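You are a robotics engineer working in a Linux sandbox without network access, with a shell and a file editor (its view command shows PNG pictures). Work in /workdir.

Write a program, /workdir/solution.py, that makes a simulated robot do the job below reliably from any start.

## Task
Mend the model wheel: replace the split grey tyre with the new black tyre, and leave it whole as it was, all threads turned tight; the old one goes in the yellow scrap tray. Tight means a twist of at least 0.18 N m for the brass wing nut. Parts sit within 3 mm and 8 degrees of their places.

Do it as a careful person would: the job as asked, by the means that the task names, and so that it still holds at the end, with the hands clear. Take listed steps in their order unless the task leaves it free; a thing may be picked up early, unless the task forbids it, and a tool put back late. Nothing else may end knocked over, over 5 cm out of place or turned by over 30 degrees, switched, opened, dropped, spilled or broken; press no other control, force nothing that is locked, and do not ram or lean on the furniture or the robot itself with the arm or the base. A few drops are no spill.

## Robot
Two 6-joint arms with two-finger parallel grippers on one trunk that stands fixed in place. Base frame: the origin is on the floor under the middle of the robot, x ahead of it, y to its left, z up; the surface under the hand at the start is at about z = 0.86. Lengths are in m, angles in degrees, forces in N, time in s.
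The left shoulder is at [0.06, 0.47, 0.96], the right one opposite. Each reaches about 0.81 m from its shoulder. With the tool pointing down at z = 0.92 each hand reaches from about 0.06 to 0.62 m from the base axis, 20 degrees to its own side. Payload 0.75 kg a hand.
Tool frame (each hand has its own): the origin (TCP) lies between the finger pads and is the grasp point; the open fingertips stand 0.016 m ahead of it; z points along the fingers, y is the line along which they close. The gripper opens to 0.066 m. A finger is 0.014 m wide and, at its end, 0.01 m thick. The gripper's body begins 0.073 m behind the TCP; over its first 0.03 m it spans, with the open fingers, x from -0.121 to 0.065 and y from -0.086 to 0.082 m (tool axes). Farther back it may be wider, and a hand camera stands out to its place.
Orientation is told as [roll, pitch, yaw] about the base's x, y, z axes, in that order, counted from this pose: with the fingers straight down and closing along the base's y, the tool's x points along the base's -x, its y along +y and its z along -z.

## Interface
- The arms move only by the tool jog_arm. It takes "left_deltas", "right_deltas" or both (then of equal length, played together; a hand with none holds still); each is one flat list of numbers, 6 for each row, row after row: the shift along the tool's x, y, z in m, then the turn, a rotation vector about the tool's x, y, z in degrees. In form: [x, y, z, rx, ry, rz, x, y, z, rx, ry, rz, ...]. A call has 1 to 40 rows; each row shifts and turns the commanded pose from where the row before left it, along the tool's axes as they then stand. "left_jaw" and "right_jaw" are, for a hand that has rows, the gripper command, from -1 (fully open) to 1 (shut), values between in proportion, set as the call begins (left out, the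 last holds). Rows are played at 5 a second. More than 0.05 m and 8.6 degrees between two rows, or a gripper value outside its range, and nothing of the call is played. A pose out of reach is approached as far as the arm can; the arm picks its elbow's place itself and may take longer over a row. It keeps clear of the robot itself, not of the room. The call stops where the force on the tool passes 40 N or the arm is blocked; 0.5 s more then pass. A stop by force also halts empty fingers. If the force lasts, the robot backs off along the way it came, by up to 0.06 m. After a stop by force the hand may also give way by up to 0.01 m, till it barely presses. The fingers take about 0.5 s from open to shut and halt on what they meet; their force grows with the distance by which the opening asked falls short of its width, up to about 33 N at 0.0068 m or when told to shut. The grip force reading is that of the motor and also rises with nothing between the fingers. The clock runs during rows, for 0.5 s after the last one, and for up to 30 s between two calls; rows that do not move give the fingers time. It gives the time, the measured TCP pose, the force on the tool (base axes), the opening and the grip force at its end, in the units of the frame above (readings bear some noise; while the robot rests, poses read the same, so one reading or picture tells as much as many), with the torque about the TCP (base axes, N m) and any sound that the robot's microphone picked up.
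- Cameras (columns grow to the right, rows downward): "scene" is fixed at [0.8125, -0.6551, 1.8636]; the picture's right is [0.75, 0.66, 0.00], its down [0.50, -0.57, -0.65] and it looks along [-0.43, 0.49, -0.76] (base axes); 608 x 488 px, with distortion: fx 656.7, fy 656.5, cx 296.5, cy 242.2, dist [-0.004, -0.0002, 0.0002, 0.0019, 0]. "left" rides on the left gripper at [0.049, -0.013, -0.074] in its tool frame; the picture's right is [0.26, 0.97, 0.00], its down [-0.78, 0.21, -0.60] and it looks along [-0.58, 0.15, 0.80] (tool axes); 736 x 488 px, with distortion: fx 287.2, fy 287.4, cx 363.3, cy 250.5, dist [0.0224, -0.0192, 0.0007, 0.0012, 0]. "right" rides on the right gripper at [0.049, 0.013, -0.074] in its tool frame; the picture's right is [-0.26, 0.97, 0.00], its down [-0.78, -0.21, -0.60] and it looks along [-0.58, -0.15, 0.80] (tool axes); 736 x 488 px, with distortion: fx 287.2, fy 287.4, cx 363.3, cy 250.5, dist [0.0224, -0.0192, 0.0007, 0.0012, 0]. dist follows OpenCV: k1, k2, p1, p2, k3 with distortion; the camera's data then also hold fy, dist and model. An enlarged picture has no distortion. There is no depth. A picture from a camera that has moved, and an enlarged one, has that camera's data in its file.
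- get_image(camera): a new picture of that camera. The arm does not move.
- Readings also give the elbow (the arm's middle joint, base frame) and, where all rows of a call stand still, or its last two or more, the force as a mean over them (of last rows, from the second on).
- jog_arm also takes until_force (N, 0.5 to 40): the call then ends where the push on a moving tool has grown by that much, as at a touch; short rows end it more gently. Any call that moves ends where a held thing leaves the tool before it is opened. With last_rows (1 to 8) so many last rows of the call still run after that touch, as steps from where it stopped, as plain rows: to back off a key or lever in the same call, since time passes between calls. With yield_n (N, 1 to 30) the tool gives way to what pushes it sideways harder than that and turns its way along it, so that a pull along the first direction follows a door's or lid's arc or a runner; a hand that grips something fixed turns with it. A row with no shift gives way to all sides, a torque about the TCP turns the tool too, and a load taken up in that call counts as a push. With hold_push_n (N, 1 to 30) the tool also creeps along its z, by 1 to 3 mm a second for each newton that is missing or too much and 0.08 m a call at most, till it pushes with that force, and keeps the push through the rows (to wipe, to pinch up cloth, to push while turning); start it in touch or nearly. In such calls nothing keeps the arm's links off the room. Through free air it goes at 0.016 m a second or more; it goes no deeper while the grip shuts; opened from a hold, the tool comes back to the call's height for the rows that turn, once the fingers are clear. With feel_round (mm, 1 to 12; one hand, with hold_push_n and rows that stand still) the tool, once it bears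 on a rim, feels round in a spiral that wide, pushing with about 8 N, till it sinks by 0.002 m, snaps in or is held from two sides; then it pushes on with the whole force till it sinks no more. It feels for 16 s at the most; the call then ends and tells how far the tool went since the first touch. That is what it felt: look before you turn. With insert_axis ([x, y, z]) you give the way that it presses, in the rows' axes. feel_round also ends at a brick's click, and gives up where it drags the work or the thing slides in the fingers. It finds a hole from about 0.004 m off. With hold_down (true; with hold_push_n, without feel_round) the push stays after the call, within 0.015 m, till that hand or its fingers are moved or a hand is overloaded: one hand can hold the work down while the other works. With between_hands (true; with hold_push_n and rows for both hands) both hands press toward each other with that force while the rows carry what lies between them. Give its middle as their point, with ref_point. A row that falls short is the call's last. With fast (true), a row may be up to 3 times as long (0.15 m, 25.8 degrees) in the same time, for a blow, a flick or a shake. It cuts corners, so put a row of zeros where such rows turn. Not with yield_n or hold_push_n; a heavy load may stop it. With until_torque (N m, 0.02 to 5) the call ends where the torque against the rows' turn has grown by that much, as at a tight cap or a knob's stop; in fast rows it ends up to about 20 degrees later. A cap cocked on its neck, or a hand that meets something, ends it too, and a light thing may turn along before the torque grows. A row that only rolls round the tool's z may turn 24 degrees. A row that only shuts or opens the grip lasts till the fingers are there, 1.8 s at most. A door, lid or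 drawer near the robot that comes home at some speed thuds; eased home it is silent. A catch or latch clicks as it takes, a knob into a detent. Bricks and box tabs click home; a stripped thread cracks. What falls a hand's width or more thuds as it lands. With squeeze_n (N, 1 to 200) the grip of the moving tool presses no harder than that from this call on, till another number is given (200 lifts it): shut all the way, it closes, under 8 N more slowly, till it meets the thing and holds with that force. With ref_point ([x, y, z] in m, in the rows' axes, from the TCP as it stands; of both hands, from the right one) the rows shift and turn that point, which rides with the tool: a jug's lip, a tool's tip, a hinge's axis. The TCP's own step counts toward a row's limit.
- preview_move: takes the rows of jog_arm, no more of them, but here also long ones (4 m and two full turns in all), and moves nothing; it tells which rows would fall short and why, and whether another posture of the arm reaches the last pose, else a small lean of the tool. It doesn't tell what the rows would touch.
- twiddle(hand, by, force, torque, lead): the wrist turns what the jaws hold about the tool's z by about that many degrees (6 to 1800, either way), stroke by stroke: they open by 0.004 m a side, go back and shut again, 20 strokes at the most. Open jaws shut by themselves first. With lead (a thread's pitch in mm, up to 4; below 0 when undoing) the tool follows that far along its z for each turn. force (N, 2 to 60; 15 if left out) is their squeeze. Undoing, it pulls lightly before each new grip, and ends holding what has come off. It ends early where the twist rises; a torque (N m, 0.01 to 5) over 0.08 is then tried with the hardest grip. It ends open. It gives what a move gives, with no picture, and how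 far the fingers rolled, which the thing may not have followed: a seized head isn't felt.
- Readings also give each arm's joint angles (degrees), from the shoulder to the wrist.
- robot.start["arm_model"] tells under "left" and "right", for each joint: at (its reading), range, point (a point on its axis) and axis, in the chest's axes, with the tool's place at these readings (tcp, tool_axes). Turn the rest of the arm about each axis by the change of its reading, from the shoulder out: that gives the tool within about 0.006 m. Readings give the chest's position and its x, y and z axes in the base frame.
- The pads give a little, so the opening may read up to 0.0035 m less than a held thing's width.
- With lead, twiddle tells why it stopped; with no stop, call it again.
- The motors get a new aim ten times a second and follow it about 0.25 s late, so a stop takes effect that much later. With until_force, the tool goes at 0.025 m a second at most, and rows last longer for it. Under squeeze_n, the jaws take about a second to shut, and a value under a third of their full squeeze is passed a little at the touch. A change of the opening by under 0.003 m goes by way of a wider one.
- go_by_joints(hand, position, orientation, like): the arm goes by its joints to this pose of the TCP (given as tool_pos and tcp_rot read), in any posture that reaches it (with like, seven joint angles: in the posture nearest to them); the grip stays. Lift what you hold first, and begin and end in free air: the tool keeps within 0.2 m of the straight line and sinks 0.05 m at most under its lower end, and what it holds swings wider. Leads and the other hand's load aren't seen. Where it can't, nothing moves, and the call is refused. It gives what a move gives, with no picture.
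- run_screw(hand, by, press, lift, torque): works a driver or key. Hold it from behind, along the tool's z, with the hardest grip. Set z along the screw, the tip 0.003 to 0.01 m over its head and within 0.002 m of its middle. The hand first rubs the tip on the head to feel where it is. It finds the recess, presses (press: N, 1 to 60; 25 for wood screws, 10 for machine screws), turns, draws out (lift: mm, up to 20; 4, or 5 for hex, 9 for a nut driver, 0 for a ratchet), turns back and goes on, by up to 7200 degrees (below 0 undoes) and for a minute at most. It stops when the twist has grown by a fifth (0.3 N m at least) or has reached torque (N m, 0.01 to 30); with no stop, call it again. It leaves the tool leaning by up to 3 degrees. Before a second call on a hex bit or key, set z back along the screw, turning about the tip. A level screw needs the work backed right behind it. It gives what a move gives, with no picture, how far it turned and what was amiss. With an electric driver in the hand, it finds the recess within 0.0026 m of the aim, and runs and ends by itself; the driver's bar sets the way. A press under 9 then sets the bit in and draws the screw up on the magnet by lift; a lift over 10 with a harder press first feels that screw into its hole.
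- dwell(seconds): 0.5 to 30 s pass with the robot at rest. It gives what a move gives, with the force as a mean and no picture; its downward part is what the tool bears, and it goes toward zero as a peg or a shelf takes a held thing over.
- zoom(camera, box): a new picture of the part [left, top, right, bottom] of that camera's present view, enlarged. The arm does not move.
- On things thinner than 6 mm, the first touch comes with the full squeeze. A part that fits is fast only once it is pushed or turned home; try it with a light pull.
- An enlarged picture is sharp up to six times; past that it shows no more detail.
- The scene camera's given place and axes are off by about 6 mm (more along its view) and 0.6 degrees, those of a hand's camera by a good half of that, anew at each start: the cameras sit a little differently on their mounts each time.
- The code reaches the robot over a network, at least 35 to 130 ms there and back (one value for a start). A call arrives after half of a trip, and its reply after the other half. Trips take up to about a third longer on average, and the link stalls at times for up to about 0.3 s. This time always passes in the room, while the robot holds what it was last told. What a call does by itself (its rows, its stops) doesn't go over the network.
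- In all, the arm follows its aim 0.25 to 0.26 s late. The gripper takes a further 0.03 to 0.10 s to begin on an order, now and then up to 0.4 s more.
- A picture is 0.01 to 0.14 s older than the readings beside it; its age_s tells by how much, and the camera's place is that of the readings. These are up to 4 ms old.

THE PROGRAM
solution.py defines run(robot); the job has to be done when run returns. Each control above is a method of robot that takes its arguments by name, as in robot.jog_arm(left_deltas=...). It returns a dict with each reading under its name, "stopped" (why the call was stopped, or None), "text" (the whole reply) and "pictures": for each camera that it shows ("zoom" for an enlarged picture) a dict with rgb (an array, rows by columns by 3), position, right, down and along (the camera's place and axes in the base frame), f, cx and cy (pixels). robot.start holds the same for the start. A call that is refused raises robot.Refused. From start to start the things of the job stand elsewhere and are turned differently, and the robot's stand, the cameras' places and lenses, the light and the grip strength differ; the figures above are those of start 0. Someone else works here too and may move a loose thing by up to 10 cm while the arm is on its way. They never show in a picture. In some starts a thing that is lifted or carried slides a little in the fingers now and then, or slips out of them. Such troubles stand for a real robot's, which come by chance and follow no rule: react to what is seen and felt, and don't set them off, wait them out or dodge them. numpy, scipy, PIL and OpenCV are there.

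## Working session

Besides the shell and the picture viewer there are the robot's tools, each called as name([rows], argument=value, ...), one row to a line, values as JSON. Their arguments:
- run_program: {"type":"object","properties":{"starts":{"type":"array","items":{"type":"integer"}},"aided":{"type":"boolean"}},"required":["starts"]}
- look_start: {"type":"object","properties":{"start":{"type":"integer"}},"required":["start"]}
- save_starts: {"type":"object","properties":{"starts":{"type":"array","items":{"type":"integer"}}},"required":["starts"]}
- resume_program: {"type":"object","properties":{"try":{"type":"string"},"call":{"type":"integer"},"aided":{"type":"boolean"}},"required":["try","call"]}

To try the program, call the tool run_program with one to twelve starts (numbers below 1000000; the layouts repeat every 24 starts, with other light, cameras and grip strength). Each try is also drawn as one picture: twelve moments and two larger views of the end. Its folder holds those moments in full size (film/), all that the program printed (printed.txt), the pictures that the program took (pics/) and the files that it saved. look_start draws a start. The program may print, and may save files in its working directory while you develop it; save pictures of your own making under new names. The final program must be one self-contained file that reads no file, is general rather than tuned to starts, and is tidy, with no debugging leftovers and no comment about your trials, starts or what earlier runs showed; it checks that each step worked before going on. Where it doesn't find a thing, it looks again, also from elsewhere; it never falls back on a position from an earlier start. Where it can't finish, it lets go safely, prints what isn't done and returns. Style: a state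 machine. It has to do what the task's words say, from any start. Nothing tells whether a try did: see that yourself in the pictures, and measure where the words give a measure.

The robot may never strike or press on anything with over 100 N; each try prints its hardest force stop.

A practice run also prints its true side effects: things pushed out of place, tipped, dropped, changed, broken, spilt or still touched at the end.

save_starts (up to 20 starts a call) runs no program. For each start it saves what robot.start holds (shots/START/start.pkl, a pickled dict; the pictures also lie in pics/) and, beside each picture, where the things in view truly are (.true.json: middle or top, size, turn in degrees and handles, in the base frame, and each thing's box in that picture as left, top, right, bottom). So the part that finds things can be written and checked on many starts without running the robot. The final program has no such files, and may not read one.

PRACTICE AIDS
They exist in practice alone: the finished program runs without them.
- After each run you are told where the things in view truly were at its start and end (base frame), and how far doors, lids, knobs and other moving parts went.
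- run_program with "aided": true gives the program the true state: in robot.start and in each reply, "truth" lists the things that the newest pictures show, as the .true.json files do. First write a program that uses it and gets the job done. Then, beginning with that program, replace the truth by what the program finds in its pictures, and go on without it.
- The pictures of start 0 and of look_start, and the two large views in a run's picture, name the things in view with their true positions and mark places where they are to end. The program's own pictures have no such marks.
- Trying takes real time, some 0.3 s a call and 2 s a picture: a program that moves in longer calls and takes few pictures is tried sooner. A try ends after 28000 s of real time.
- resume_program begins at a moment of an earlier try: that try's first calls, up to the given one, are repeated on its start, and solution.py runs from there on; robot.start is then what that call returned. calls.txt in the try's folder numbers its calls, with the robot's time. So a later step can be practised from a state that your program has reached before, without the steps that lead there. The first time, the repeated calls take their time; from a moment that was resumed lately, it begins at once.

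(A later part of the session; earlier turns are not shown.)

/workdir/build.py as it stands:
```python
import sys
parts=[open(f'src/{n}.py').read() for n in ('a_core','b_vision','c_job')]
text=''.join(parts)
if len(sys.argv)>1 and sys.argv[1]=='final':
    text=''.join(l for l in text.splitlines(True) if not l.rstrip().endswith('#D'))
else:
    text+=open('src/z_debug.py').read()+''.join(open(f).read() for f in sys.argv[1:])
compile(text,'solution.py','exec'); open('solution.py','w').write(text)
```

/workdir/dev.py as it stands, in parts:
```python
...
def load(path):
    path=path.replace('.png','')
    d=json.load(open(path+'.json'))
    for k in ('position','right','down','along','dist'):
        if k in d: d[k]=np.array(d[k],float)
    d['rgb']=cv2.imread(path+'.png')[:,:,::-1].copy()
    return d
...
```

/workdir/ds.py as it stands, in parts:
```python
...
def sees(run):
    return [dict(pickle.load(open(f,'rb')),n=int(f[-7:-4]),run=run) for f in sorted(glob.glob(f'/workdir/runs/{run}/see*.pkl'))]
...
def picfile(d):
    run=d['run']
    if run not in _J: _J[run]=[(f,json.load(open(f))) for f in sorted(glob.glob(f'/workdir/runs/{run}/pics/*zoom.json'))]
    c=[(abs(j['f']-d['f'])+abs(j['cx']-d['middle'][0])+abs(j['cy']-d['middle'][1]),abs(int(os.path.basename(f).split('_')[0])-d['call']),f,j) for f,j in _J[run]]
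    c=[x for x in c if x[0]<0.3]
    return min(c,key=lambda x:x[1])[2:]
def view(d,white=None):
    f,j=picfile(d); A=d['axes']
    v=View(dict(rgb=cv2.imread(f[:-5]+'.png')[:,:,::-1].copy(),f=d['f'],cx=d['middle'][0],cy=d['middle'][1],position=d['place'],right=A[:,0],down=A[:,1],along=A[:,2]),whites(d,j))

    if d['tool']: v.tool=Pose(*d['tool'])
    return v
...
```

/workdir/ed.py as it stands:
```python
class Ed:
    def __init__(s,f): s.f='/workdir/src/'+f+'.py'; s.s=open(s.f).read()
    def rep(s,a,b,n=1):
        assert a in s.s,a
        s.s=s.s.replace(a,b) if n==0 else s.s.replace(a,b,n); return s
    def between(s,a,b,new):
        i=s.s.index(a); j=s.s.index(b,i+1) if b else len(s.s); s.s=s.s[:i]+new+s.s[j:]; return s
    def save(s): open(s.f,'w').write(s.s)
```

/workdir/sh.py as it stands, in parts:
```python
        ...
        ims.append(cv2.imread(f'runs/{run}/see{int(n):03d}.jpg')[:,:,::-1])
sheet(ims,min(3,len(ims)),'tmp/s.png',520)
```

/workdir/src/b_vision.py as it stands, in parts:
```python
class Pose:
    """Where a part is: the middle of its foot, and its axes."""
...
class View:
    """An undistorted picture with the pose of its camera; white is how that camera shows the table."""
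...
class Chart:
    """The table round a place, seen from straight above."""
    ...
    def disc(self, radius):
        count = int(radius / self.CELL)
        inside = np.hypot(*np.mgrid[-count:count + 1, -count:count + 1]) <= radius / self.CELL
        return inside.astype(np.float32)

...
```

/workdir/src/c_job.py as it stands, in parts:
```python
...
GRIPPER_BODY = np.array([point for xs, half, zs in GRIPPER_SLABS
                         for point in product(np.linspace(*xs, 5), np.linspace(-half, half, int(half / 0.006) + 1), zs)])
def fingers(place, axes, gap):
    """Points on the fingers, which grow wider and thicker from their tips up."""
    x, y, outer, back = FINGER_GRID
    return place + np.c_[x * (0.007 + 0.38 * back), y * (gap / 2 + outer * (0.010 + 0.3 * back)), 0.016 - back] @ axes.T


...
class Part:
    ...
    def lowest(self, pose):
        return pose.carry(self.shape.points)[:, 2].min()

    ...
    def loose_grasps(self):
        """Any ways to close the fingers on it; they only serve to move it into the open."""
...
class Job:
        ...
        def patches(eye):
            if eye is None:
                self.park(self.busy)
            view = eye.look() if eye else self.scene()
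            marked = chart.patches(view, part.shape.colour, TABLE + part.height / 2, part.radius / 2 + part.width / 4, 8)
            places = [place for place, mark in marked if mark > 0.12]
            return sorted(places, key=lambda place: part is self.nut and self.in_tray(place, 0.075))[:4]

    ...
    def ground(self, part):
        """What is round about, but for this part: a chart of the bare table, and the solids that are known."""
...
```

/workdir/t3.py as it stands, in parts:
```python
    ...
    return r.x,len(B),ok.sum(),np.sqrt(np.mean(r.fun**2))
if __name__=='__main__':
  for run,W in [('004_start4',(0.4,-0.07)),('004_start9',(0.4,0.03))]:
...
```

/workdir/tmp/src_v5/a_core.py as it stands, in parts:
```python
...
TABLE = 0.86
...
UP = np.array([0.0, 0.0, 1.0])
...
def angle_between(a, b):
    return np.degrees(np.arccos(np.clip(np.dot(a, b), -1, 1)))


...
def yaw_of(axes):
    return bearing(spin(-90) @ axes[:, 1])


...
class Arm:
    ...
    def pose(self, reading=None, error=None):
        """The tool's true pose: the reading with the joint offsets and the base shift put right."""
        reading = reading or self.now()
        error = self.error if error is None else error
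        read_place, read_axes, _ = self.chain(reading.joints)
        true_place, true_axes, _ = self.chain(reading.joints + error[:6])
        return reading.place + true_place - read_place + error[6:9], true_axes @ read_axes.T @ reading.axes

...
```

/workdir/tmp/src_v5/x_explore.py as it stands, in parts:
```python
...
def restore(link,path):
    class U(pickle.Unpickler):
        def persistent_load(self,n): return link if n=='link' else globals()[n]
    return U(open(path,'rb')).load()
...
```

```bash
cd /workdir && awk -F'[# ]' '$2>=357 && $2<=361' runs/039_start6/log.txt | cut -c1-170; cat > t30.py <<'E'
from ds import *
import glob
def pic(run,n):
    f=f'/workdir/runs/{run}/pics/{n}'; j=json.load(open(f+'.json')); j['rgb']=cv2.imread(f+'.png')[:,:,::-1].copy(); return j
def wholes(run):
    out=[]
    for f in glob.glob(f'/workdir/runs/{run}/pics/*zoom.json'):
        j=json.load(open(f))
        if j['position'][2]>1.5 and j['f']<900: out.append(int(os.path.basename(f).split('_')[0]))
    return sorted(out)
def job_at(run,n):
    class L: pass
    job,state,off=restore(L,f'/workdir/runs/{run}/state{n}.pkl'); return job
if __name__=='__main__':
    run='039_start13'; job=job_at(run,279); print(wholes(run)[:8])
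    for n in wholes(run)[3:6]:
        v=View(pic(run,f'{n:03d}_zoom'),job.scene_white)
        print(n,[(np.round((p-job.axle)[:2]*1000).tolist(),round(m,2)) for p,m in Chart(job.axle,.34).patches(v,'rubber',TABLE+.012,.029,8)])
    run='039_start20'; job=job_at(run,712); nut=job.nut
    d=sees(run)[-1]; nut.pose=Pose(*d['pose']); print(nut.pose.place-job.axle,nut.lowest(nut.pose), job.tray.place-job.axle, job.tray.yaw)
    v=View(pic(run,f'{wholes(run)[-1]:03d}_zoom'),job.scene_white)
    job.scene=lambda:v; job.busy.look=lambda:v
    g=job.ground(nut); arm=job.main; R=[]
    for grasp,cost in nut.loose_grasps():
        P=np.vstack([fingers(grasp.place,grasp.axes,gap) for gap in (grasp.opening,nut.width)]+[grasp.place+GRIPPER_BODY@grasp.axes.T]); P=P[P[:,2]<.955]
        cl=[(P@pl[:,:3].T+pl[:,3]).max(axis=1).min() for pl in g[1]]
        R.append((min(cl),round(yaw_of(grasp.axes)),round(angle_between(grasp.axes[:,2],-UP)),grasp.opening,grasp.place[2],np.argmin(cl)))
    for r in sorted(R,reverse=True)[:6]: print(np.round(r,4).tolist())
E
python3 t30.py
```

```text
#357   creep/nudge/_dropping l foot=[-37.3 114.3 864.2] lean=[-1.3 -0. ] roll=0 aim=[ -1.9  -0.8 -10.3] gap=56.7 F=[-6.5 -0.1 10.7] Tz=0.1  
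#358   creep/nudge/_dropping l foot=[-37.3 114.1 864.3] lean=[-1.2 -0.1] roll=0 aim=[-2.  -0.7 -3.9] gap=56.7 F=[-0.3  0.6  5.7] Tz=0.07  
#359   let_go/open_to/_dropping l p=[-38.4 115.1 884.8] lean=[-2.2  1.2] roll=0 aim=[-1.8 -0.5 -3.7] gap=65.9 F=[ 0.3 -0.9  1.1] Tz=0.04  
#360   rise/move/_dropping l p=[-41.4 117.1 917. ] lean=[-0.6  1.2] roll=-0 aim=[ 1.9 -0.1  8.2] gap=65.9 F=[ 0.9  0.4 -3.3] Tz=0.0  
#361   rise/move/_dropping l p=[-42.3 117.8 928.7] lean=[-0.6  1.2] roll=-0 aim=[ 2.8 -0.1  8.2] gap=65.9 F=[ 0.8  0.5 -3.3] Tz=0.03  
#361 let go grey tyre tilt 1.1699
[4, 7, 186, 199, 237, 259, 309, 337]
199 [([26.0, -62.0], 0.78), ([154.0, 302.0], 0.47), ([150.0, -98.0], 0.4), ([-14.0, 6.0], 0.31), ([-314.0, -314.0], 0.3), ([-314.0, 312.0], 0.3), ([-160.0, -314.0], 0.28), ([104.0, 302.0], 0.07)]
237 [([26.0, -64.0], 0.81), ([-18.0, 4.0], 0.8), ([154.0, 302.0], 0.47), ([150.0, -98.0], 0.4), ([-314.0, -314.0], 0.3), ([-314.0, 312.0], 0.3), ([-160.0, -314.0], 0.28), ([-98.0, -48.0], 0.23)]
259 [([24.0, -62.0], 0.8), ([-20.0, 2.0], 0.76), ([-68.0, -108.0], 0.62), ([154.0, 302.0], 0.47), ([150.0, -98.0], 0.4), ([-84.0, -220.0], 0.38), ([-314.0, -314.0], 0.3), ([-314.0, 312.0], 0.3)]
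[-0.   0.1  0. ] 0.8554862757269505 [0.  0.1 0. ] 9.999999999999998
[0.0, 90.0, 4.0, 0.0393, 0.8859, 9.0]
[0.0, 90.0, 4.0, 0.0393, 0.8779, 9.0]
[0.0, -90.0, 4.0, 0.0393, 0.8859, 9.0]
[0.0, -90.0, 4.0, 0.0393, 0.8779, 9.0]
[-0.0001, 90.0, 8.0, 0.0393, 0.8863, 4.0]
[-0.0001, -90.0, 8.0, 0.0393, 0.8863, 4.0]
```

```bash
cd /workdir && cat > tmp/e.py <<'E'
from ed import Ed
v=Ed('b_vision')
v.rep('''        """The likeliest places of a patch of this colour and size, with their marks."""
        painted = self.painted(view, colour, z)
        discs = [self.disc(size) for size in (radius, 1.35 * radius, 1.35 * radius + 0.012)]
''','''        """The likeliest places of a patch of this colour and size, with their marks; larger areas of it do not count."""
        discs = [self.disc(size) for size in (radius, 1.35 * radius, 1.35 * radius + 0.012)]
        painted = cv2.morphologyEx(self.painted(view, colour, z), cv2.MORPH_TOPHAT, discs[2].astype(np.uint8))
''')
v.save()
c=Ed('c_job')
c.rep("return (self.BLOCKED * (clear < 0.001) + 3000","return (self.BLOCKED * np.sum(clear < np.array([0.001, -0.004])) + 3000")
c.rep("        for grasps in (part.square_grasps, part.loose_grasps):\n","        for grasps, limit in ((part.square_grasps, self.BLOCKED), (part.loose_grasps, 2 * self.BLOCKED)):\n")
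c.rep("default=(self.BLOCKED, None, None))\n            if cost < self.BLOCKED:","default=(limit, None, None))\n            if cost < limit:")
c.save()
E
PYTHONPATH=. python3 tmp/e.py && python3 build.py && cat > t31.py <<'E'
from t30 import *
import time
run='039_start13'; job=job_at(run,279)
for n in wholes(run)[6:9]:
    v=View(pic(run,f'{n:03d}_zoom'),job.scene_white); t=time.time()
    print(n,[(np.round((p-job.axle)[:2]*1000).tolist(),round(m,2)) for p,m in Chart(job.axle,.34).patches(v,'rubber',TABLE+.012,.029,8)],round(time.time()-t,2))
cv2.imwrite('tmp/s.png',np.hstack([Chart(job.axle,.34).painted(v,c,TABLE+.012)*255 for c in('rubber','grey','black')]))
E
python3 t31.py
```

```text
309 [([26.0, -62.0], 0.91), ([150.0, -98.0], 0.4), ([-84.0, -8.0], 0.38), ([-16.0, 6.0], 0.38), ([-96.0, -56.0], 0.29), ([168.0, 266.0], 0.28), ([-104.0, 76.0], 0.22), ([172.0, 16.0], 0.06)] 0.23
337 [([26.0, -62.0], 0.85), ([-106.0, 190.0], 0.83), ([-16.0, 4.0], 0.6), ([24.0, 282.0], 0.48), ([150.0, -98.0], 0.4), ([168.0, 266.0], 0.28), ([-124.0, -24.0], 0.11), ([172.0, 28.0], 0.06)] 0.18
414 [([26.0, -62.0], 0.86), ([-106.0, 190.0], 0.81), ([-16.0, 4.0], 0.59), ([20.0, 272.0], 0.45), ([150.0, -98.0], 0.4), ([168.0, 266.0], 0.28), ([-124.0, -24.0], 0.11), ([172.0, 14.0], 0.06)] 0.13[ WARN:0@1.381] global loadsave.cpp:1063 imwrite_ Unsupported depth image for selected encoder is fallbacked to CV_8U.
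```

View /workdir/tmp/s.png

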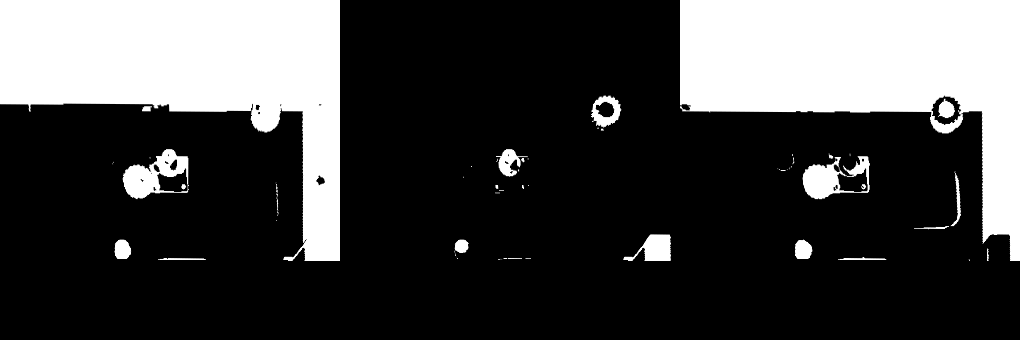

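```bash
cd /workdir && ls && wc -l src/*.py && cat build.py && cat chk.sh lg.sh
```

```text
__pycache__
base.py
body.py
build.py
chk.sh
dev.py
ds.py
e1.py
ed.py
lg.sh
lib.py
log.txt
pics
runs
sh.py
shots
show.py
solution.py
src
start0
t1.py
t10.py
t11.py
t12.py
t13.py
t14.py
t15.py
t16.py
t17.py
t18.py
t19.py
t2.py
t20.py
t21.py
t22.py
t23.py
t24.py
t25.py
t26.py
t27.py
t28.py
t29.py
t3.py
t30.py
t31.py
t4.py
t5.py
t6.py
t7.py
t8.py
t9.py
tmp
vis.py
  305 src/a_core.py
  379 src/b_vision.py
  808 src/c_job.py
   22 src/x_drop.py
   75 src/x_explore.py
   14 src/x_hand.py
   57 src/x_juggle.py
   80 src/x_right.py
   70 src/z_debug.py
 1810 total
import sys
parts=[open(f'src/{n}.py').read() for n in ('a_core','b_vision','c_job')]
text=''.join(parts)
if len(sys.argv)>1 and sys.argv[1]=='final':
    text=''.join(l for l in text.splitlines(True) if not l.rstrip().endswith('#D'))
else:
    text+=open('src/z_debug.py').read()+''.join(open(f).read() for f in sys.argv[1:])
compile(text,'solution.py','exec'); open('solution.py','w').write(text)
#!/bin/bash
# mishaps and weak sightings of a run
for d in runs/$1_start*; do echo "--- $d $(grep -c . $d/log.txt) lines; spots $(grep -h '^#[0-9]* spot \[' $d/log.txt | sed 's/.*\[\(.*\) 0.05 *\].* \([^ ]*\)$/(\1|\2)/' | tr -s ' ' | tr '\n' ' ')"; grep -v "  [a-z_<>]*/" $d/log.txt | awk '/MISHAP/{print substr($0,1,110)} /SEE/ && !/search|calibrate|find_wheel/ {split($0,a,"m="); if (a[2]+0<0.42) print substr($0,1,110)}' | head -${2:-8}; done
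#!/bin/bash
# summary of a run's log without the jog lines
grep -v "  [a-z_<>]*/" runs/$1/log.txt | cut -c1-${2:-170}
```

```bash
cd /workdir && cat src/a_core.py
```

```text
from collections import namedtuple
from functools import cached_property
from itertools import product

import cv2
import numpy as np
from scipy.spatial import ConvexHull
from scipy.spatial.transform import Rotation

TABLE = 0.86
PLATE = 0.868
UP = np.array([0.0, 0.0, 1.0])
FINGERS_DOWN = np.diag([-1.0, 1.0, -1.0])
STILL = [0.0] * 6


class Failed(Exception):
    """A step that cannot be finished."""


class Mishap(Failed):
    """A step that went amiss and can be tried again after a new look."""


def turn(rotvec):
    return Rotation.from_rotvec(rotvec).as_matrix()


def rotvec_of(matrix):
    return Rotation.from_matrix(matrix).as_rotvec()


def angle_between(a, b):
    return np.degrees(np.arccos(np.clip(np.dot(a, b), -1, 1)))


def spin(degrees):
    return turn(UP * np.radians(degrees))


def wrap(degrees, period=360.0):
    return (degrees + period / 2) % period - period / 2


def bearing(vector):
    return np.degrees(np.arctan2(vector[1], vector[0]))


def along(degrees):
    return np.array([np.cos(np.radians(degrees)), np.sin(np.radians(degrees)), 0.0])


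def at(place, z):
    return np.array([place[0], place[1], z])


def apart(a, b):
    return float(np.hypot(a[0] - b[0], a[1] - b[1]))


def yaw_of(axes):
    return bearing(spin(-90) @ axes[:, 1])


def pointing_down(yaw, lean=0.0):
    """Tool axes with the fingers down, or leaning out by some degrees toward the yaw."""
    return spin(yaw) @ turn([0.0, -np.radians(lean), 0.0]) @ FINGERS_DOWN


def righting(axis):
    """The least turn that stands this axis upright."""
    return Rotation.align_vectors([UP], [axis])[0].as_matrix()


def ball(centre, radius):
    ways = np.array([way for way in np.ndindex(3, 3, 3) if way != (1, 1, 1)]) - 1
    return centre + radius * ways / np.linalg.norm(ways, axis=1)[:, None]


def white_of(rgb):
    """The colour of the palest part of a picture, which is the table's; the cast is taken from where it isn't burnt out."""
    pale = rgb.min(axis=2)
    level, cast = (np.median(rgb[p >= np.percentile(p, share)], axis=0) + 2.0
                   for p, share in ((pale, 85), (pale * (rgb.max(axis=2) < 250), 92)))
    return cast * level[1] / cast[1]


class Reading:
    """What the motors tell of one arm at one moment."""

    def __init__(self, reply, side):
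        self.place = np.array(reply[side + '_tool_pos'])
        self.axes = Rotation.from_euler('xyz', reply[side + '_tcp_rot'], degrees=True).as_matrix() @ FINGERS_DOWN
        self.joints = np.radians(reply[side + '_joint angles'])[Arm.JOINTS]
        self.gap = reply[side + '_finger_gap']
        self.force = np.array(reply[side + '_ft_force'])
        self.torque = np.array(reply[side + '_torque'])


class Link:
    """The line to the robot; it keeps the newest readings."""

    def __init__(self, robot):
        self.robot = robot
        self.reply = robot.start

    def call(self, control, **arguments):
        reply = getattr(self.robot, control)(**arguments)
        if 'left_tool_pos' in reply:
            self.reply = reply
        return reply


class Arm:
    JOINTS = [0, 1, 3, 4, 5, 6]
    HAND_LENGTH = 0.2
    STRETCH = 0.594
    TOUCH = 6.5

    def __init__(self, link, side, start):
        self.link, self.side = link, side
        self.outward = 1.0 if side == 'left' else -1.0
        model = start['arm_model'][side]
        chest, chest_axes = np.array(start['chest position']), np.array(start['chest axes']).T
        self.rest = np.radians(model['at'])[self.JOINTS]
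        self.pivots = np.array(model['point'])[self.JOINTS] @ chest_axes.T + chest
        self.hinges = np.array(model['axis'])[self.JOINTS] @ chest_axes.T
        self.hinges /= np.linalg.norm(self.hinges, axis=1)[:, None]
        self.rest_place = chest_axes @ model['tcp'] + chest
        self.shoulder = self.pivots[1]
        self.error = np.zeros(15)
        now, picture = Reading(start, side), start['pictures'][side]
        self.lens_place = now.axes.T @ (picture['position'] - now.place)
        self.lens_axes = now.axes.T @ np.c_[picture['right'], picture['down'], picture['along']]
        self.white = white_of(picture['rgb'])
        self.lens = picture['f'], picture['cx'], picture['cy'], picture['rgb'].shape[1], picture['rgb'].shape[0]

    def now(self):
        return Reading(self.link.reply, self.side)

    def chain(self, joints):
        """Tool place, tool turn since the start, and Jacobian of the place."""
        axes, shift, hinges, pivots = np.eye(3), np.zeros(3), [], []
        for hinge, pivot, angle in zip(self.hinges, self.pivots, joints - self.rest):
            hinges.append(axes @ hinge)
            pivots.append(axes @ pivot + shift)
            step = turn(hinge * angle)
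            shift = shift + axes @ (pivot - step @ pivot)
            axes = axes @ step
        place = axes @ self.rest_place + shift
        return place, axes, np.cross(hinges, place - np.array(pivots)).T

    def pose(self, reading=None, error=None):
        """The tool's true pose: the reading with the joint offsets and the base shift put right."""
        reading = reading or self.now()
        error = self.error if error is None else error
        read_place, read_axes, _ = self.chain(reading.joints)
        true_place, true_axes, _ = self.chain(reading.joints + error[:6])
        return reading.place + true_place - read_place + error[6:9], true_axes @ read_axes.T @ reading.axes

    def azimuth(self, place):
        return bearing(place - self.shoulder)

    def slack(self, place, axes):
        """How much of the arm's stretch is left over at this pose."""
        return self.STRETCH - np.linalg.norm(place - self.error[6:9] - self.HAND_LENGTH * axes[:, 2] - self.shoulder, axis=-1)

    def bend(self, place, axes):
        """The angle between forearm and hand at this pose."""
        wrist = place - self.HAND_LENGTH * axes[:, 2] - self.shoulder
        length = np.linalg.norm(wrist)
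        forearm = turn(along(bearing(wrist) + 90) * np.arccos(min(1.0, length / 0.606))) @ wrist / length
        return angle_between(forearm, axes[:, 2])

    def swung(self, place, axes, degrees):
        """These axes with the fingers swung away from the shoulder."""
        return turn(-along(self.azimuth(place) + 90) * np.radians(degrees)) @ axes

    def swing_for(self, place, axes):
        """The least outward swing of the fingers with which the arm reaches this place."""
        return next((swing for swing in range(0, 60, 2) if self.slack(place, self.swung(place, axes, swing)) > 0), 60)

    def reachable(self, place, axes):
        return place, self.swung(place, axes, self.swing_for(place, axes))

    def above(self, place, axes, height):
        """The pose from which the shoulder alone lets the tool down into this one."""
        return place + height * UP, self.swung(place, axes, np.degrees(height / apart(place, self.shoulder)))

    def rows_to(self, place, axes, step=0.03):
        start, start_axes = self.pose()
        skew = self.now().axes @ start_axes.T
        yaws = [self.azimuth(p) + wrap(yaw_of(a) - self.azimuth(p)) for p, a in ((start, start_axes), (place, axes))]
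        if abs(wrap(yaws[1] - yaws[0])) < 10:
            yaws[1] = yaws[0] + wrap(yaws[1] - yaws[0])
        leans = [rotvec_of(a @ pointing_down(y).T) for a, y in zip((start_axes, axes), yaws)]
        swing = abs(yaws[1] - yaws[0]) + np.degrees(np.linalg.norm(leans[1] - leans[0]))
        count = max(1, int(np.ceil(np.linalg.norm(place - start) / step)), int(np.ceil(swing / 8.2)))
        rows, before = [], start_axes
        for share in np.arange(1, count + 1) / count:
            after = turn(leans[0] + share * (leans[1] - leans[0])) @ pointing_down(yaws[0] + share * (yaws[1] - yaws[0]))
            rows += [*(skew @ before).T @ (place - start) / count, *np.degrees(rotvec_of(before.T @ after))]
            before = after
        return rows

    def jog(self, rows, jaw=None, **options):
        if jaw is not None:
            options[self.side + '_jaw'] = float(jaw)
        for first in range(0, len(rows), 240):
            reply = self.link.call('jog_arm', **{self.side + '_deltas': [float(v) for v in rows[first:first + 240]]}, **options)
            trace(self, rows[first:first + 240], reply)  #D
            if reply['stopped'] and 'until_torque' not in options:
                raise Mishap(reply['stopped'])
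        return reply

    def move(self, place, axes, step=0.03, **options):
        return self.jog(self.rows_to(place, axes, step), **options)

    def roll_angle(self):
        place, axes = self.pose()
        return wrap(yaw_of(axes) - self.azimuth(place))

    def roll_to(self, angle, step=20.0, **options):
        """Roll the hand alone; the angle is its yaw as seen from the shoulder."""
        degrees = self.roll_angle() - angle
        count = int(abs(degrees) / step) + 1
        return self.jog([0, 0, 0, 0, 0, degrees / count] * count, **options)

    def open_to(self, gap, wait=3):
        return self.jog(STILL * wait, jaw=np.clip(1 - gap / 0.033, -1, 1), squeeze_n=200)

    def nudge(self, shift):
        """A small shift by waist, shoulder and wrist pitch alone, so that the others stay put; by the elbow if the wrist cannot."""
        now = self.now()
        before, before_axes, jacobian = self.chain(now.joints)
        by_wrist, by_elbow = (abs(np.linalg.det(jacobian[:, [0, 1, third]])) for third in (4, 2))
        joints, change = [0, 1, 4 if by_wrist > 0.4 * by_elbow else 2], np.zeros(6)
        change[joints] = np.linalg.solve(jacobian[:, joints], shift)
        after, after_axes, _ = self.chain(now.joints + change)
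        return self.jog([*now.axes.T @ (after - before), *np.degrees(now.axes.T @ rotvec_of(after_axes @ before_axes.T))])

    def miss(self, goal, point=np.zeros(3)):
        """The way from a point of the tool to the goal."""
        place, axes = self.pose()
        return goal - place - axes @ point

    def sideways(self, miss, slack=0.0003):
        """The share of a level miss that is worth putting right now."""
        azimuth = self.azimuth(self.pose()[0])
        ways = np.array([along(azimuth), along(azimuth + 90)])
        return np.clip(0.7 * (ways @ miss) * (np.abs(ways @ miss) > slack), -0.005, 0.005) @ ways

    def centre(self, goal, slack, point=np.zeros(3)):
        """Bring a point of the tool over the goal."""
        for _ in range(8):
            miss = self.miss(goal, point)
            if np.hypot(*miss[:2]) < slack:
                break
            self.nudge(self.sideways(miss, slack / 2))

    def approach(self, place, axes, height):
        """Come to rest about this far over a pose, ready to creep down into it."""
        for _ in range(5):
            here, here_axes = self.pose()
            wanted = self.reachable(*self.above(place, axes, here[2] - place[2]))[1]
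            twist = np.degrees(np.linalg.norm(rotvec_of(wanted @ here_axes.T)))
            if apart(here, place) < 0.003 and abs(here[2] - place[2] - height) < 0.008 and twist < 1.3:
                break
            self.move(*self.reachable(*self.above(place, axes, height)), step=0.015)

    def creep(self, goal, point=np.zeros(3), slack=0.0012, step=0.0025, ease=0.004):
        """Take a point of the tool straight up or down to the goal, against the joints' friction, or till it meets something.

        The last nudge takes the push out of the shoulder again, and by ease more, so that the hand stays put.
        """
        miss = self.miss(goal, point)
        sense, pushed, pending, waits = np.sign(miss[2]), 0.0, 0.0, 0
        while miss[2] * sense > 0.0007 and pending < 0.04:
            waits = waits + 1 if np.hypot(*miss[:2]) > slack and waits < 3 else 0
            stride = 0.0 if waits else step
            self.nudge(self.sideways(miss, slack / 4) + UP * sense * stride)
            before, miss = miss, self.miss(goal, point)
            pushed, pending = pushed + stride, 0.0 if (before[2] - miss[2]) * sense > 0.0007 else pending + stride
            if sense < 0 and pending and self.now().force[2] > self.TOUCH:
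                break
        if ease and pushed:
            self.nudge(-UP * sense * min(pushed, min(pending, 0.008) + ease))
        return abs(miss[2]) if miss[2] * sense > 0 else 0.0

    def box_round(self, points):
        """The part of the hand camera's view that holds these points."""
        f, cx, cy, width, height = self.lens
        place, axes = self.pose()
        seen = ((points - place) @ axes - self.lens_place - self.error[9:12]) @ self.lens_axes
        pixels = [cx, cy] + f * seen[:, :2] / np.maximum(seen[:, 2:], 0.02)
        size = np.array([width, height])
        half = size / 2 * np.clip((np.ptp(pixels, axis=0) / size).max(), 1 / 6, 1)
        middle = np.clip((pixels.min(axis=0) + pixels.max(axis=0)) / 2, half, size - half)
        return np.r_[middle - half, middle + half]

    def look(self, box=None):
        """A picture from the hand at rest: of a box, or of the whole view."""
        self.jog(STILL * 2)
        box = [0, 0, *self.lens[3:]] if box is None else box
        return View(self.link.call('zoom', camera=self.side, box=[int(round(v)) for v in box])['pictures']['zoom'], self.white, self)
```

```bash
cd /workdir && cat src/b_vision.py
```

```text
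class Pose:
    """Where a part is: the middle of its foot, and its axes."""

    def __init__(self, place, axes=np.eye(3)):
        self.place, self.axes = np.asarray(place, float), axes

    def __mul__(self, other):
        return Pose(self.carry(other.place), self.axes @ other.axes)

    def inverse(self):
        return Pose(-self.axes.T @ self.place, self.axes.T)

    def carry(self, points):
        return self.place + np.asarray(points) @ self.axes.T

    @property
    def tilt(self):
        return angle_between(self.axes[:, 2], UP)

    @property
    def yaw(self):
        return bearing(self.axes[:, 0])


class View:
    """An undistorted picture with the pose of its camera; white is how that camera shows the table."""

    def __init__(self, picture, white, arm=None):
        self.rgb, self.arm = picture['rgb'], arm
        self.f, self.middle = picture['f'], np.array([picture['cx'], picture['cy']])
        self.size = np.array(self.rgb.shape[1::-1])
        self.place = np.array(picture['position'])
        self.axes = np.c_[picture['right'], picture['down'], picture['along']]
        if arm:
            self.reading = arm.now()
            self.correct()
        self.white = white * np.clip(white_of(self.rgb)[1] / white[1], 0.8, 1.1)
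        self.colour = (cv2.GaussianBlur(self.rgb.astype(np.float32), (0, 0), 0.7) + 2) / self.white.astype(np.float32)
        self.tone = cv2.GaussianBlur(np.log(self.colour + 0.1), (0, 0), 0.8)

    def correct(self, error=None):
        error = self.arm.error if error is None else error
        self.tool = Pose(*self.arm.pose(self.reading, error))
        self.place = self.tool.carry(self.arm.lens_place + error[9:12])
        self.axes = self.tool.axes @ turn(error[12:15]) @ self.arm.lens_axes

    def project(self, points):
        seen = (np.asarray(points) - self.place) @ self.axes
        return self.middle + self.f * seen[..., :2] / np.maximum(seen[..., 2:], 1e-3)

    def on_level(self, pixels, z):
        pixels = np.asarray(pixels, float)
        rays = np.concatenate([(pixels - self.middle) / self.f, np.ones(pixels.shape[:-1] + (1,))], axis=-1) @ self.axes.T
        return self.place + rays * (z - self.place[2]) / rays[..., 2:]

    def scale(self, point):
        """Pixels to a metre at this point."""
        return self.f / max((point - self.place) @ self.axes[:, 2], 0.02)

    def shows(self, pixels):
        return np.all((pixels > 2) & (pixels < self.size - 3), axis=-1)

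    @cached_property
    def masks(self):
        r, g, b = self.colour.transpose(2, 0, 1)
        light, dim = np.maximum(np.maximum(r, g), b), np.minimum(np.minimum(r, g), b)
        plain = light < 1.6 * dim
        bluish = plain & (g < 0.95) & (b > 1.07 * r)
        yellow = (b < 0.66 * g) & (r < 1.7 * g)
        glint = (g > 0.95) & (b < 0.87 * g) | (g > 1.04) & (self.rgb[..., :2].min(axis=2) > 247)
        return {'red': (r > 1.55 * b) & (r > 1.7 * g),
                'yellow': yellow,
                'brass': yellow | glint,
                'black': plain & (g < 0.53),
                'grey': bluish & (g > 0.42),
                'rubber': bluish | plain & (g < 0.39),
                'silver': plain & (light > 0.3),
                'table': (light > 0.55) & (light < 1.2 * dim)}

    @cached_property
    def slopes(self):
        return [cv2.Sobel(self.tone, cv2.CV_32F, *way, scale=1 / 8) for way in ((1, 0), (0, 1))]

    @cached_property
    def edge_maps(self):
        """At half size, for eight directions: how clearly the colour steps across that direction."""
        small = cv2.resize(self.tone, None, fx=0.5, fy=0.5, interpolation=cv2.INTER_AREA)
        dx, dy = (cv2.Sobel(small, cv2.CV_32F, *way, scale=1 / 8) for way in ((1, 0), (0, 1)))
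        steps = [np.linalg.norm(dx * np.cos(angle) + dy * np.sin(angle), axis=2) for angle in np.arange(8) * np.pi / 8]
        clear = [np.maximum(steps[k] - 1.5 * steps[k - 4], 0).astype(np.float32) for k in range(8)]
        return [cv2.GaussianBlur(c / (c + 0.04), (0, 0), 0.8) for c in clear]


class Shape:
    """A part made of tubes round its z axis and of convex slabs, with the edges that show on it; given in mm."""

    def __init__(self, colour, tubes, circles, slabs=(), faces=(), symmetry=0):
        self.colour, self.symmetry = colour, symmetry
        self.tubes = np.array(tubes) / 1000
        self.slabs = [ConvexHull(np.vstack(slab) / 1000).equations for slab in slabs]
        curves = [self.circle(*circle) for circle in circles]
        for slab in slabs:
            curves += [self.line(side[k - 1], side[k]) for side in slab for k in range(len(side))]
            curves += [self.line(*pair) for pair in zip(*slab)]
        self.points, self.tangents = (np.vstack(column) for column in zip(*curves))
        self.skin = np.vstack([self.circle(*face)[0] for face in faces])
        self.middle = UP * self.points[:, 2].max() / 2
        self.radius = np.linalg.norm(self.points - self.middle, axis=1).max()

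    @staticmethod
    def circle(radius, z, x=0, y=0):
        ways = np.array([along(angle) for angle in np.linspace(0, 360, int(12 + 2 * radius), endpoint=False)])
        return (ways * radius + [x, y, z]) / 1000, np.cross(UP, ways)

    @staticmethod
    def line(start, end):
        way = np.subtract(end, start)
        count = int(np.ceil(np.sqrt(np.linalg.norm(way))) + 1)
        return (start + np.outer((np.arange(count) + 0.5) / count, way)) / 1000, np.tile(way / np.linalg.norm(way), (count, 1))

    def hides(self, points, eye):
        ways = (eye - points) / np.linalg.norm(eye - points, axis=1)[:, None]
        probes = points[:, None] + ways[:, None] * (0.0006 * np.arange(1, 28) ** 1.4)[:, None]
        r, z, margin = np.hypot(probes[..., 0], probes[..., 1]), probes[..., 2], 0.0002
        inside = np.zeros(r.shape, bool)
        for bore, outer, low, high in self.tubes:
            inside |= (r > bore + margin) & (r < outer - margin) & (z > low + margin) & (z < high - margin)
        for planes in self.slabs:
            inside |= (probes @ planes[:, :3].T + planes[:, 3]).max(axis=-1) < -margin
        return inside.any(axis=1)

    def outline(self, view, pose):
        """The edge points in sight, their pixels, and the directions across the edges there."""
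        pixels = view.project(pose.carry(self.points))
        ways = view.project(pose.carry(self.points + 1e-4 * self.tangents)) - pixels
        normals = ways[:, ::-1] * [1, -1] / (np.linalg.norm(ways, axis=1)[:, None] + 1e-9)
        seen = view.shows(pixels) & ~self.hides(self.points, pose.inverse().carry(view.place))
        return self.points[seen], pixels[seen], normals[seen]

    def skin_pixels(self, view, pose):
        pixels = view.project(pose.carry(self.skin))
        return pixels[view.shows(pixels) & ~self.hides(self.skin, pose.inverse().carry(view.place))]


def wing(side):
    profile = [(6.5, 2.6), (14.2, 6.3), (17, 12.2), (16.2, 16.8), (10.5, 16.8), (6.5, 10)]
    return [[(side * x, y, z) for x, z in profile] for y in (-1.5, 1.5)]


NUT = Shape('brass', [(3.5, 7, 0, 10)], [(6.9, 0.2), (6.9, 10), (3.7, 0.2), (3.7, 10)], [wing(1), wing(-1)],
            [(5.3, 0), (5.3, 10), (7, 7), (1, 17, 13.5), (1, 17, -13.5)], symmetry=180)
RING = Shape('red', [(3.7, 21, 0, 8)], [(20.9, 0.2), (20.9, 7.7), (3.8, 0.2), (3.8, 7.8)], faces=[(13, 0), (13, 8), (21, 4)])
TYRE = Shape('rubber', [(15.4, 27, 1, 23), (16.3, 26, 0, 24)],
             [(15.4, 23), (15.4, 1), (16.3, 23.8), (16.3, 0.2), (28.9, 22.6), (28.9, 1.4)], faces=[(22, 24), (22, 0)])
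RIM = Shape('silver', [(-1, 21, 0, 4), (-1, 15, 4, 26.5), (-1, 13.5, 26, 28), (-1, 3, 27, 42)],
            [(21, 0), (21, 4), (15, 4), (15, 26.5), (13.5, 28), (3, 28), (2.25, 43)], faces=[(18, 4), (9, 28)])
WHEEL = Shape('red', [(-1, 29, 34, 58), (-1, 21, 57, 66), (3.5, 7, 65, 76)],
              [(20.9, 58.2), (20.9, 65.7), (6.9, 76), (3.7, 76)] + [(3.5, 7, x, y) for x in (-27, 27) for y in (-27, 27)],
              faces=[(13, 66)], symmetry=90)


def sample(image, pixels):
    pixels = pixels.astype(np.float32)
    return cv2.remap(image, pixels[..., 0], pixels[..., 1], cv2.INTER_LINEAR, borderMode=cv2.BORDER_REPLICATE)


def edges_near(view, shape, pose, reach):
    """For each edge point in sight: the clearest edge of the picture within reach across it."""
    points, pixels, normals = shape.outline(view, pose)
    if not len(points):
        return points, pixels, normals, np.zeros(0)
    width = max(2.0, reach * view.scale(pose.place))
    offsets = np.arange(-int(width) - 2, int(width) + 3)
    dx, dy = (sample(slope, pixels[:, None] + offsets[:, None] * normals[:, None]) for slope in view.slopes)
    nx, ny = normals.T[..., None, None]
    step = np.linalg.norm(dx * nx + dy * ny, axis=2)
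    clear = np.maximum(step - 1.5 * np.linalg.norm(dy * nx - dx * ny, axis=2), 0)[:, 1:-1]
    peak = (step[:, 1:-1] >= step[:, :-2]) & (step[:, 1:-1] > step[:, 2:])
    worth = peak * clear / (clear + 0.025) * np.exp(-(offsets[1:-1] / width) ** 2)
    rows, best = np.arange(len(points)), worth.argmax(axis=1)
    before, top, after = (step[rows, best + k] for k in range(3))
    found = offsets[best + 1] + np.clip((after - before) / (2 * (2 * top - before - after) + 1e-9), -0.5, 0.5)
    return points, pixels + found[:, None] * normals, normals, worth[rows, best]


def tinted(view, shape, pose, colour):
    """From 0.2 to 1: how much of the part's faces shows this colour."""
    skin = shape.skin_pixels(view, pose).astype(int)
    return min(1.0, 0.2 + view.masks[colour][skin[:, 1], skin[:, 0]].sum() / max(len(skin), 5))


def likeness(views, shape, pose):
    """From 0 to 1: how well the pictures bear out a part at this pose, by edges of all directions and by colour."""
    marks = []
    for view in views:
        _, _, normals, worth = edges_near(view, shape, pose, 0.0004)
        spread = np.linalg.eigvalsh(normals.T @ (normals * worth[:, None]))[0] / (worth.sum() + 1e-9)
        framed = view.shows(view.project(pose.carry(shape.points))).mean()
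        marks.append(worth.sum() / max(len(worth), 30) * np.clip(spread / 0.15, 0, 1) * min(1.0, framed / 0.8)
                     * tinted(view, shape, pose, shape.colour))
    return float(np.mean(marks))


def slide(view, shape, pose, reach):
    """The best shift of the part's outline over the picture: its mark and its pixels."""
    _, pixels, normals = shape.outline(view, pose)
    skin = shape.skin_pixels(view, pose)
    if len(pixels) < 20 or not len(skin):
        return 0.0, np.zeros(2)
    span = int(min(reach * view.scale(pose.place) / 2, 120)) + 1
    painted = cv2.resize(view.masks[shape.colour].astype(np.float32), None, fx=0.5, fy=0.5, interpolation=cv2.INTER_AREA)
    maps = [np.pad(m, span) for m in view.edge_maps + [painted]]

    def mean_over(spots, layers):
        return sum(maps[k][v:v + 2 * span + 1, u:u + 2 * span + 1] for (u, v), k in zip((spots / 2).astype(int), layers)) / len(spots)

    directions = np.round(np.arctan2(normals[:, 1], normals[:, 0]) * 8 / np.pi).astype(int) % 8
    marks = mean_over(pixels, directions) * np.minimum(1.0, 0.2 + mean_over(skin, [8] * len(skin)))
    v, u = np.unravel_index(marks.argmax(), marks.shape)
    return float(marks[v, u]), 2.0 * np.array([u - span, v - span])


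def solve(misses, start, rounds=4):
    """Gauss-Newton with a unit prior; misses gives pixel misses and their weights, and far ones count less."""
    x = start.copy()
    for _ in range(rounds):
        miss, weight = misses(x)
        jacobian = np.array([misses(x + 1e-3 * step)[0] - miss for step in np.eye(len(x))]).T / 1e-3
        weight = weight / (1 + (miss / max(1.0, 2 * np.sqrt(np.average(np.minimum(miss ** 2, 100), weights=weight + 1e-9)) / 2)) ** 2)
        x -= np.linalg.solve(jacobian.T @ (jacobian * weight[:, None]) + np.eye(len(x)), jacobian.T @ (miss * weight) + x)
    return x


def refine(views, shape, pose, slack, frame=np.eye(3), reaches=(0.002, 0.0012, 0.0007, 0.0005)):
    """Fit the pose to the edges; slack is the doubt along (mm) and about (degrees) the frame's axes."""
    doubt, middle = np.r_[np.array(slack[:3]) / 1000, np.radians(slack[3:])], pose.carry(shape.middle)

    def moved(x):
        axes = turn(frame @ (x * doubt)[3:]) @ pose.axes
        return Pose(middle + frame @ (x * doubt)[:3] - axes @ shape.middle, axes)

    def misses(x):
        now = moved(x)
        miss = [((view.project(now.carry(hit[0])) - hit[1]) * hit[2]).sum(axis=1) for view, hit in zip(views, hits)]
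        return np.concatenate(miss), 0.5 * np.concatenate([hit[3] for hit in hits])

    x = np.zeros(6)
    for reach in reaches:
        hits = [edges_near(view, shape, moved(x), reach) for view in views]
        if sum(len(hit[0]) for hit in hits):
            x = solve(misses, x, 2)
    return moved(x)


def match(views, shape, guesses, reach, slack, frame=np.eye(3), keep=3):
    """The pose that fits best, found from these guesses within reach of them, and its likeness."""
    view, ranked = views[0], []
    for guess in guesses:
        mark, shift = slide(view, shape, guess, reach)
        middle = guess.carry(shape.middle)
        ranked.append((mark, Pose(guess.place + view.on_level(view.project(middle) + shift, middle[2]) - middle, guess.axes)))
    starts = [pose for _, pose in sorted(ranked, key=lambda entry: -entry[0])[:keep]]
    best = max((refine(views, shape, pose, slack, frame) for pose in starts), key=lambda pose: likeness(views, shape, pose))
    best = refine(views, shape, best, slack, frame, (0.001, 0.0007, 0.0005))
    record(views, shape, best)  #D
    return best, likeness(views, shape, best)


def right_side_out(view, pose):
    """The ring's pose, turned over if its twelve bolt heads show that it lies the other way up."""
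    eye = pose.inverse().carry(view.place) - RING.middle
    angles = np.arange(96) * 3.75
    circle = 0.0175 * np.array([along(angle) for angle in angles]) + RING.middle + 0.0045 * np.sign(eye[2]) * UP
    red = sample(view.masks['red'].astype(np.float32), view.project(pose.carry(circle))[None])[0]
    heads = abs(red @ np.exp(12j * np.radians(angles))) / len(red)
    wrong = heads < 0.07 and red.mean() > 0.8 if eye[2] > 0 else heads > 0.13
    return pose * Pose(2 * RING.middle, np.diag([1.0, -1.0, -1.0])) if wrong and abs(eye[2]) > 0.3 * np.linalg.norm(eye) else pose


def tip_corners(view):
    return view.tool.carry([[0.0083, side * view.reading.gap / 2, 0.016] for side in (-1, 1)])


def find_tips(views):
    """The pixels of the fingertips' corners, from pictures of one box with different backgrounds."""
    view = views[0]
    light = np.max([v.colour.max(axis=2) for v in views], axis=0)
    dark = cv2.morphologyEx((light < 0.62).astype(np.uint8), cv2.MORPH_OPEN, np.ones((2, 2), np.uint8))
    labels = cv2.connectedComponents(dark, connectivity=4)[1]
    found = []
    for side, corner in zip((-1, 1), tip_corners(view)):
        shifts = np.array([[0, 0, 0], [1, 0, 0], [0, -side, 0], [-2, 2 * side, -14]]) / 1000
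        pixel, ahead, inward, body = view.project(corner + shifts @ view.tool.axes.T)
        way = sum((end - pixel) / np.linalg.norm(end - pixel) for end in (ahead, inward))
        u, v = np.clip(body, 0, view.size - 1).astype(int)
        spots = np.argwhere((labels == labels[v, u]) & (dark > 0))[:, ::-1]
        spots = spots[np.linalg.norm(spots - pixel, axis=1) < 0.016 * view.scale(corner)]
        if not len(spots):
            return None
        found.append(spots[np.argsort(spots @ way)[-3:]].mean(axis=0))
    return np.array(found)


def adjust(arm, views, hits, pose, tips=None):
    """Find the arm's errors from the edges, in several pictures, of a part at this pose."""
    doubt = np.r_[np.radians([1.0, 1.0, 1.0, 3, 3, 2.5]), 0.012, 0.012, 0.003, [0.004] * 3, np.radians([0.4] * 3)]

    def misses(x):
        miss, weight = [], []
        for view, (points, pixels, normals, worth) in zip(views, hits):
            view.correct(x * doubt)
            miss.append(((view.project(pose.carry(points)) - pixels) * normals).sum(axis=1))
            weight.append(0.5 * worth)
        if tips is not None:
            miss.append((views[0].project(tip_corners(views[0])) - tips).ravel() / 5)
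            weight.append(np.full(4, 100.0))
        return np.concatenate(miss), np.concatenate(weight)

    arm.error = solve(misses, arm.error / doubt, 5) * doubt
    for view in views:
        view.correct()


class Chart:
    """The table round a place, seen from straight above."""
    CELL = 0.002

    def __init__(self, centre, reach):
        self.corner = np.asarray(centre[:2]) - reach
        steps = np.arange(int(2 * reach / self.CELL)) * self.CELL
        self.places = self.corner + np.stack(np.meshgrid(steps, steps, indexing='ij'), axis=-1)

    def painted(self, view, colour, z):
        pixels = view.project(np.dstack([self.places, np.full(self.places.shape[:2], z)]))
        return sample(view.masks[colour].astype(np.float32), pixels) * view.shows(pixels)

    def disc(self, radius):
        count = int(radius / self.CELL)
        inside = np.hypot(*np.mgrid[-count:count + 1, -count:count + 1]) <= radius / self.CELL
        return inside.astype(np.float32)

    def patches(self, view, colour, z, radius, count=4):
        """The likeliest places of a patch of this colour and size, with their marks; larger areas of it do not count."""
        discs = [self.disc(size) for size in (radius, 1.35 * radius, 1.35 * radius + 0.012)]
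        painted = cv2.morphologyEx(self.painted(view, colour, z), cv2.MORPH_TOPHAT, discs[2].astype(np.uint8))
        inner, near, outer = (cv2.filter2D(painted, -1, disc, borderType=cv2.BORDER_CONSTANT) for disc in discs)
        marks = inner / discs[0].sum() - 1.5 * (outer - near) / (discs[2].sum() - discs[1].sum())
        found = []
        for _ in range(count):
            cell = np.unravel_index(marks.argmax(), marks.shape)
            found.append((at(self.places[cell], z), float(marks[cell])))
            marks[np.linalg.norm(self.places - self.places[cell], axis=-1) < 1.35 * radius + 0.01] = -1
        return found

    def square(self, views, colour, z, side):
        """The pose of a square patch of this colour on the table, and how much of it shows."""
        signs = np.clip(sum(self.painted(view, colour, z) - self.painted(view, 'table', z) for view in views), -1, 1)
        count = int(0.72 * side / self.CELL)
        grid, found = np.mgrid[-count:count + 1, -count:count + 1].transpose(1, 2, 0) * self.CELL, []
        for yaw in range(0, 90, 5):
            inside = (np.abs(grid @ spin(yaw)[:2, :2]).max(axis=-1) < side / 2).astype(np.float32)
            marks = cv2.filter2D(signs, -1, inside / inside.sum(), borderType=cv2.BORDER_CONSTANT)
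            found.append((Pose(at(self.places[marks > marks.max() - 0.02].mean(axis=0), TABLE), spin(yaw)), marks.max()))
        return max(found, key=lambda entry: entry[1])

    def survey(self, views, ignore=None):
        """Note how much bare table lies round each cell, and how far off its edge is; ignore is the middle and radius of a part."""
        bare = np.max([self.painted(view, 'table', TABLE) for view in views], axis=0) > 0.5
        if ignore:
            bare |= np.linalg.norm(self.places - ignore[0][:2], axis=-1) < ignore[1]
        closed = (cv2.morphologyEx(bare.astype(np.uint8), cv2.MORPH_CLOSE, np.ones((size, size), np.uint8)) for size in (3, 75))
        self.room, self.inland = (cv2.distanceTransform(np.pad(cells, 1), cv2.DIST_L2, 5)[1:-1, 1:-1] * self.CELL for cells in closed)
        return self

    def room_at(self, places):
        cells = np.clip((np.asarray(places)[..., :2] - self.corner) / self.CELL, 0, len(self.room) - 1).astype(int)
        return self.room[cells[..., 0], cells[..., 1]]
```

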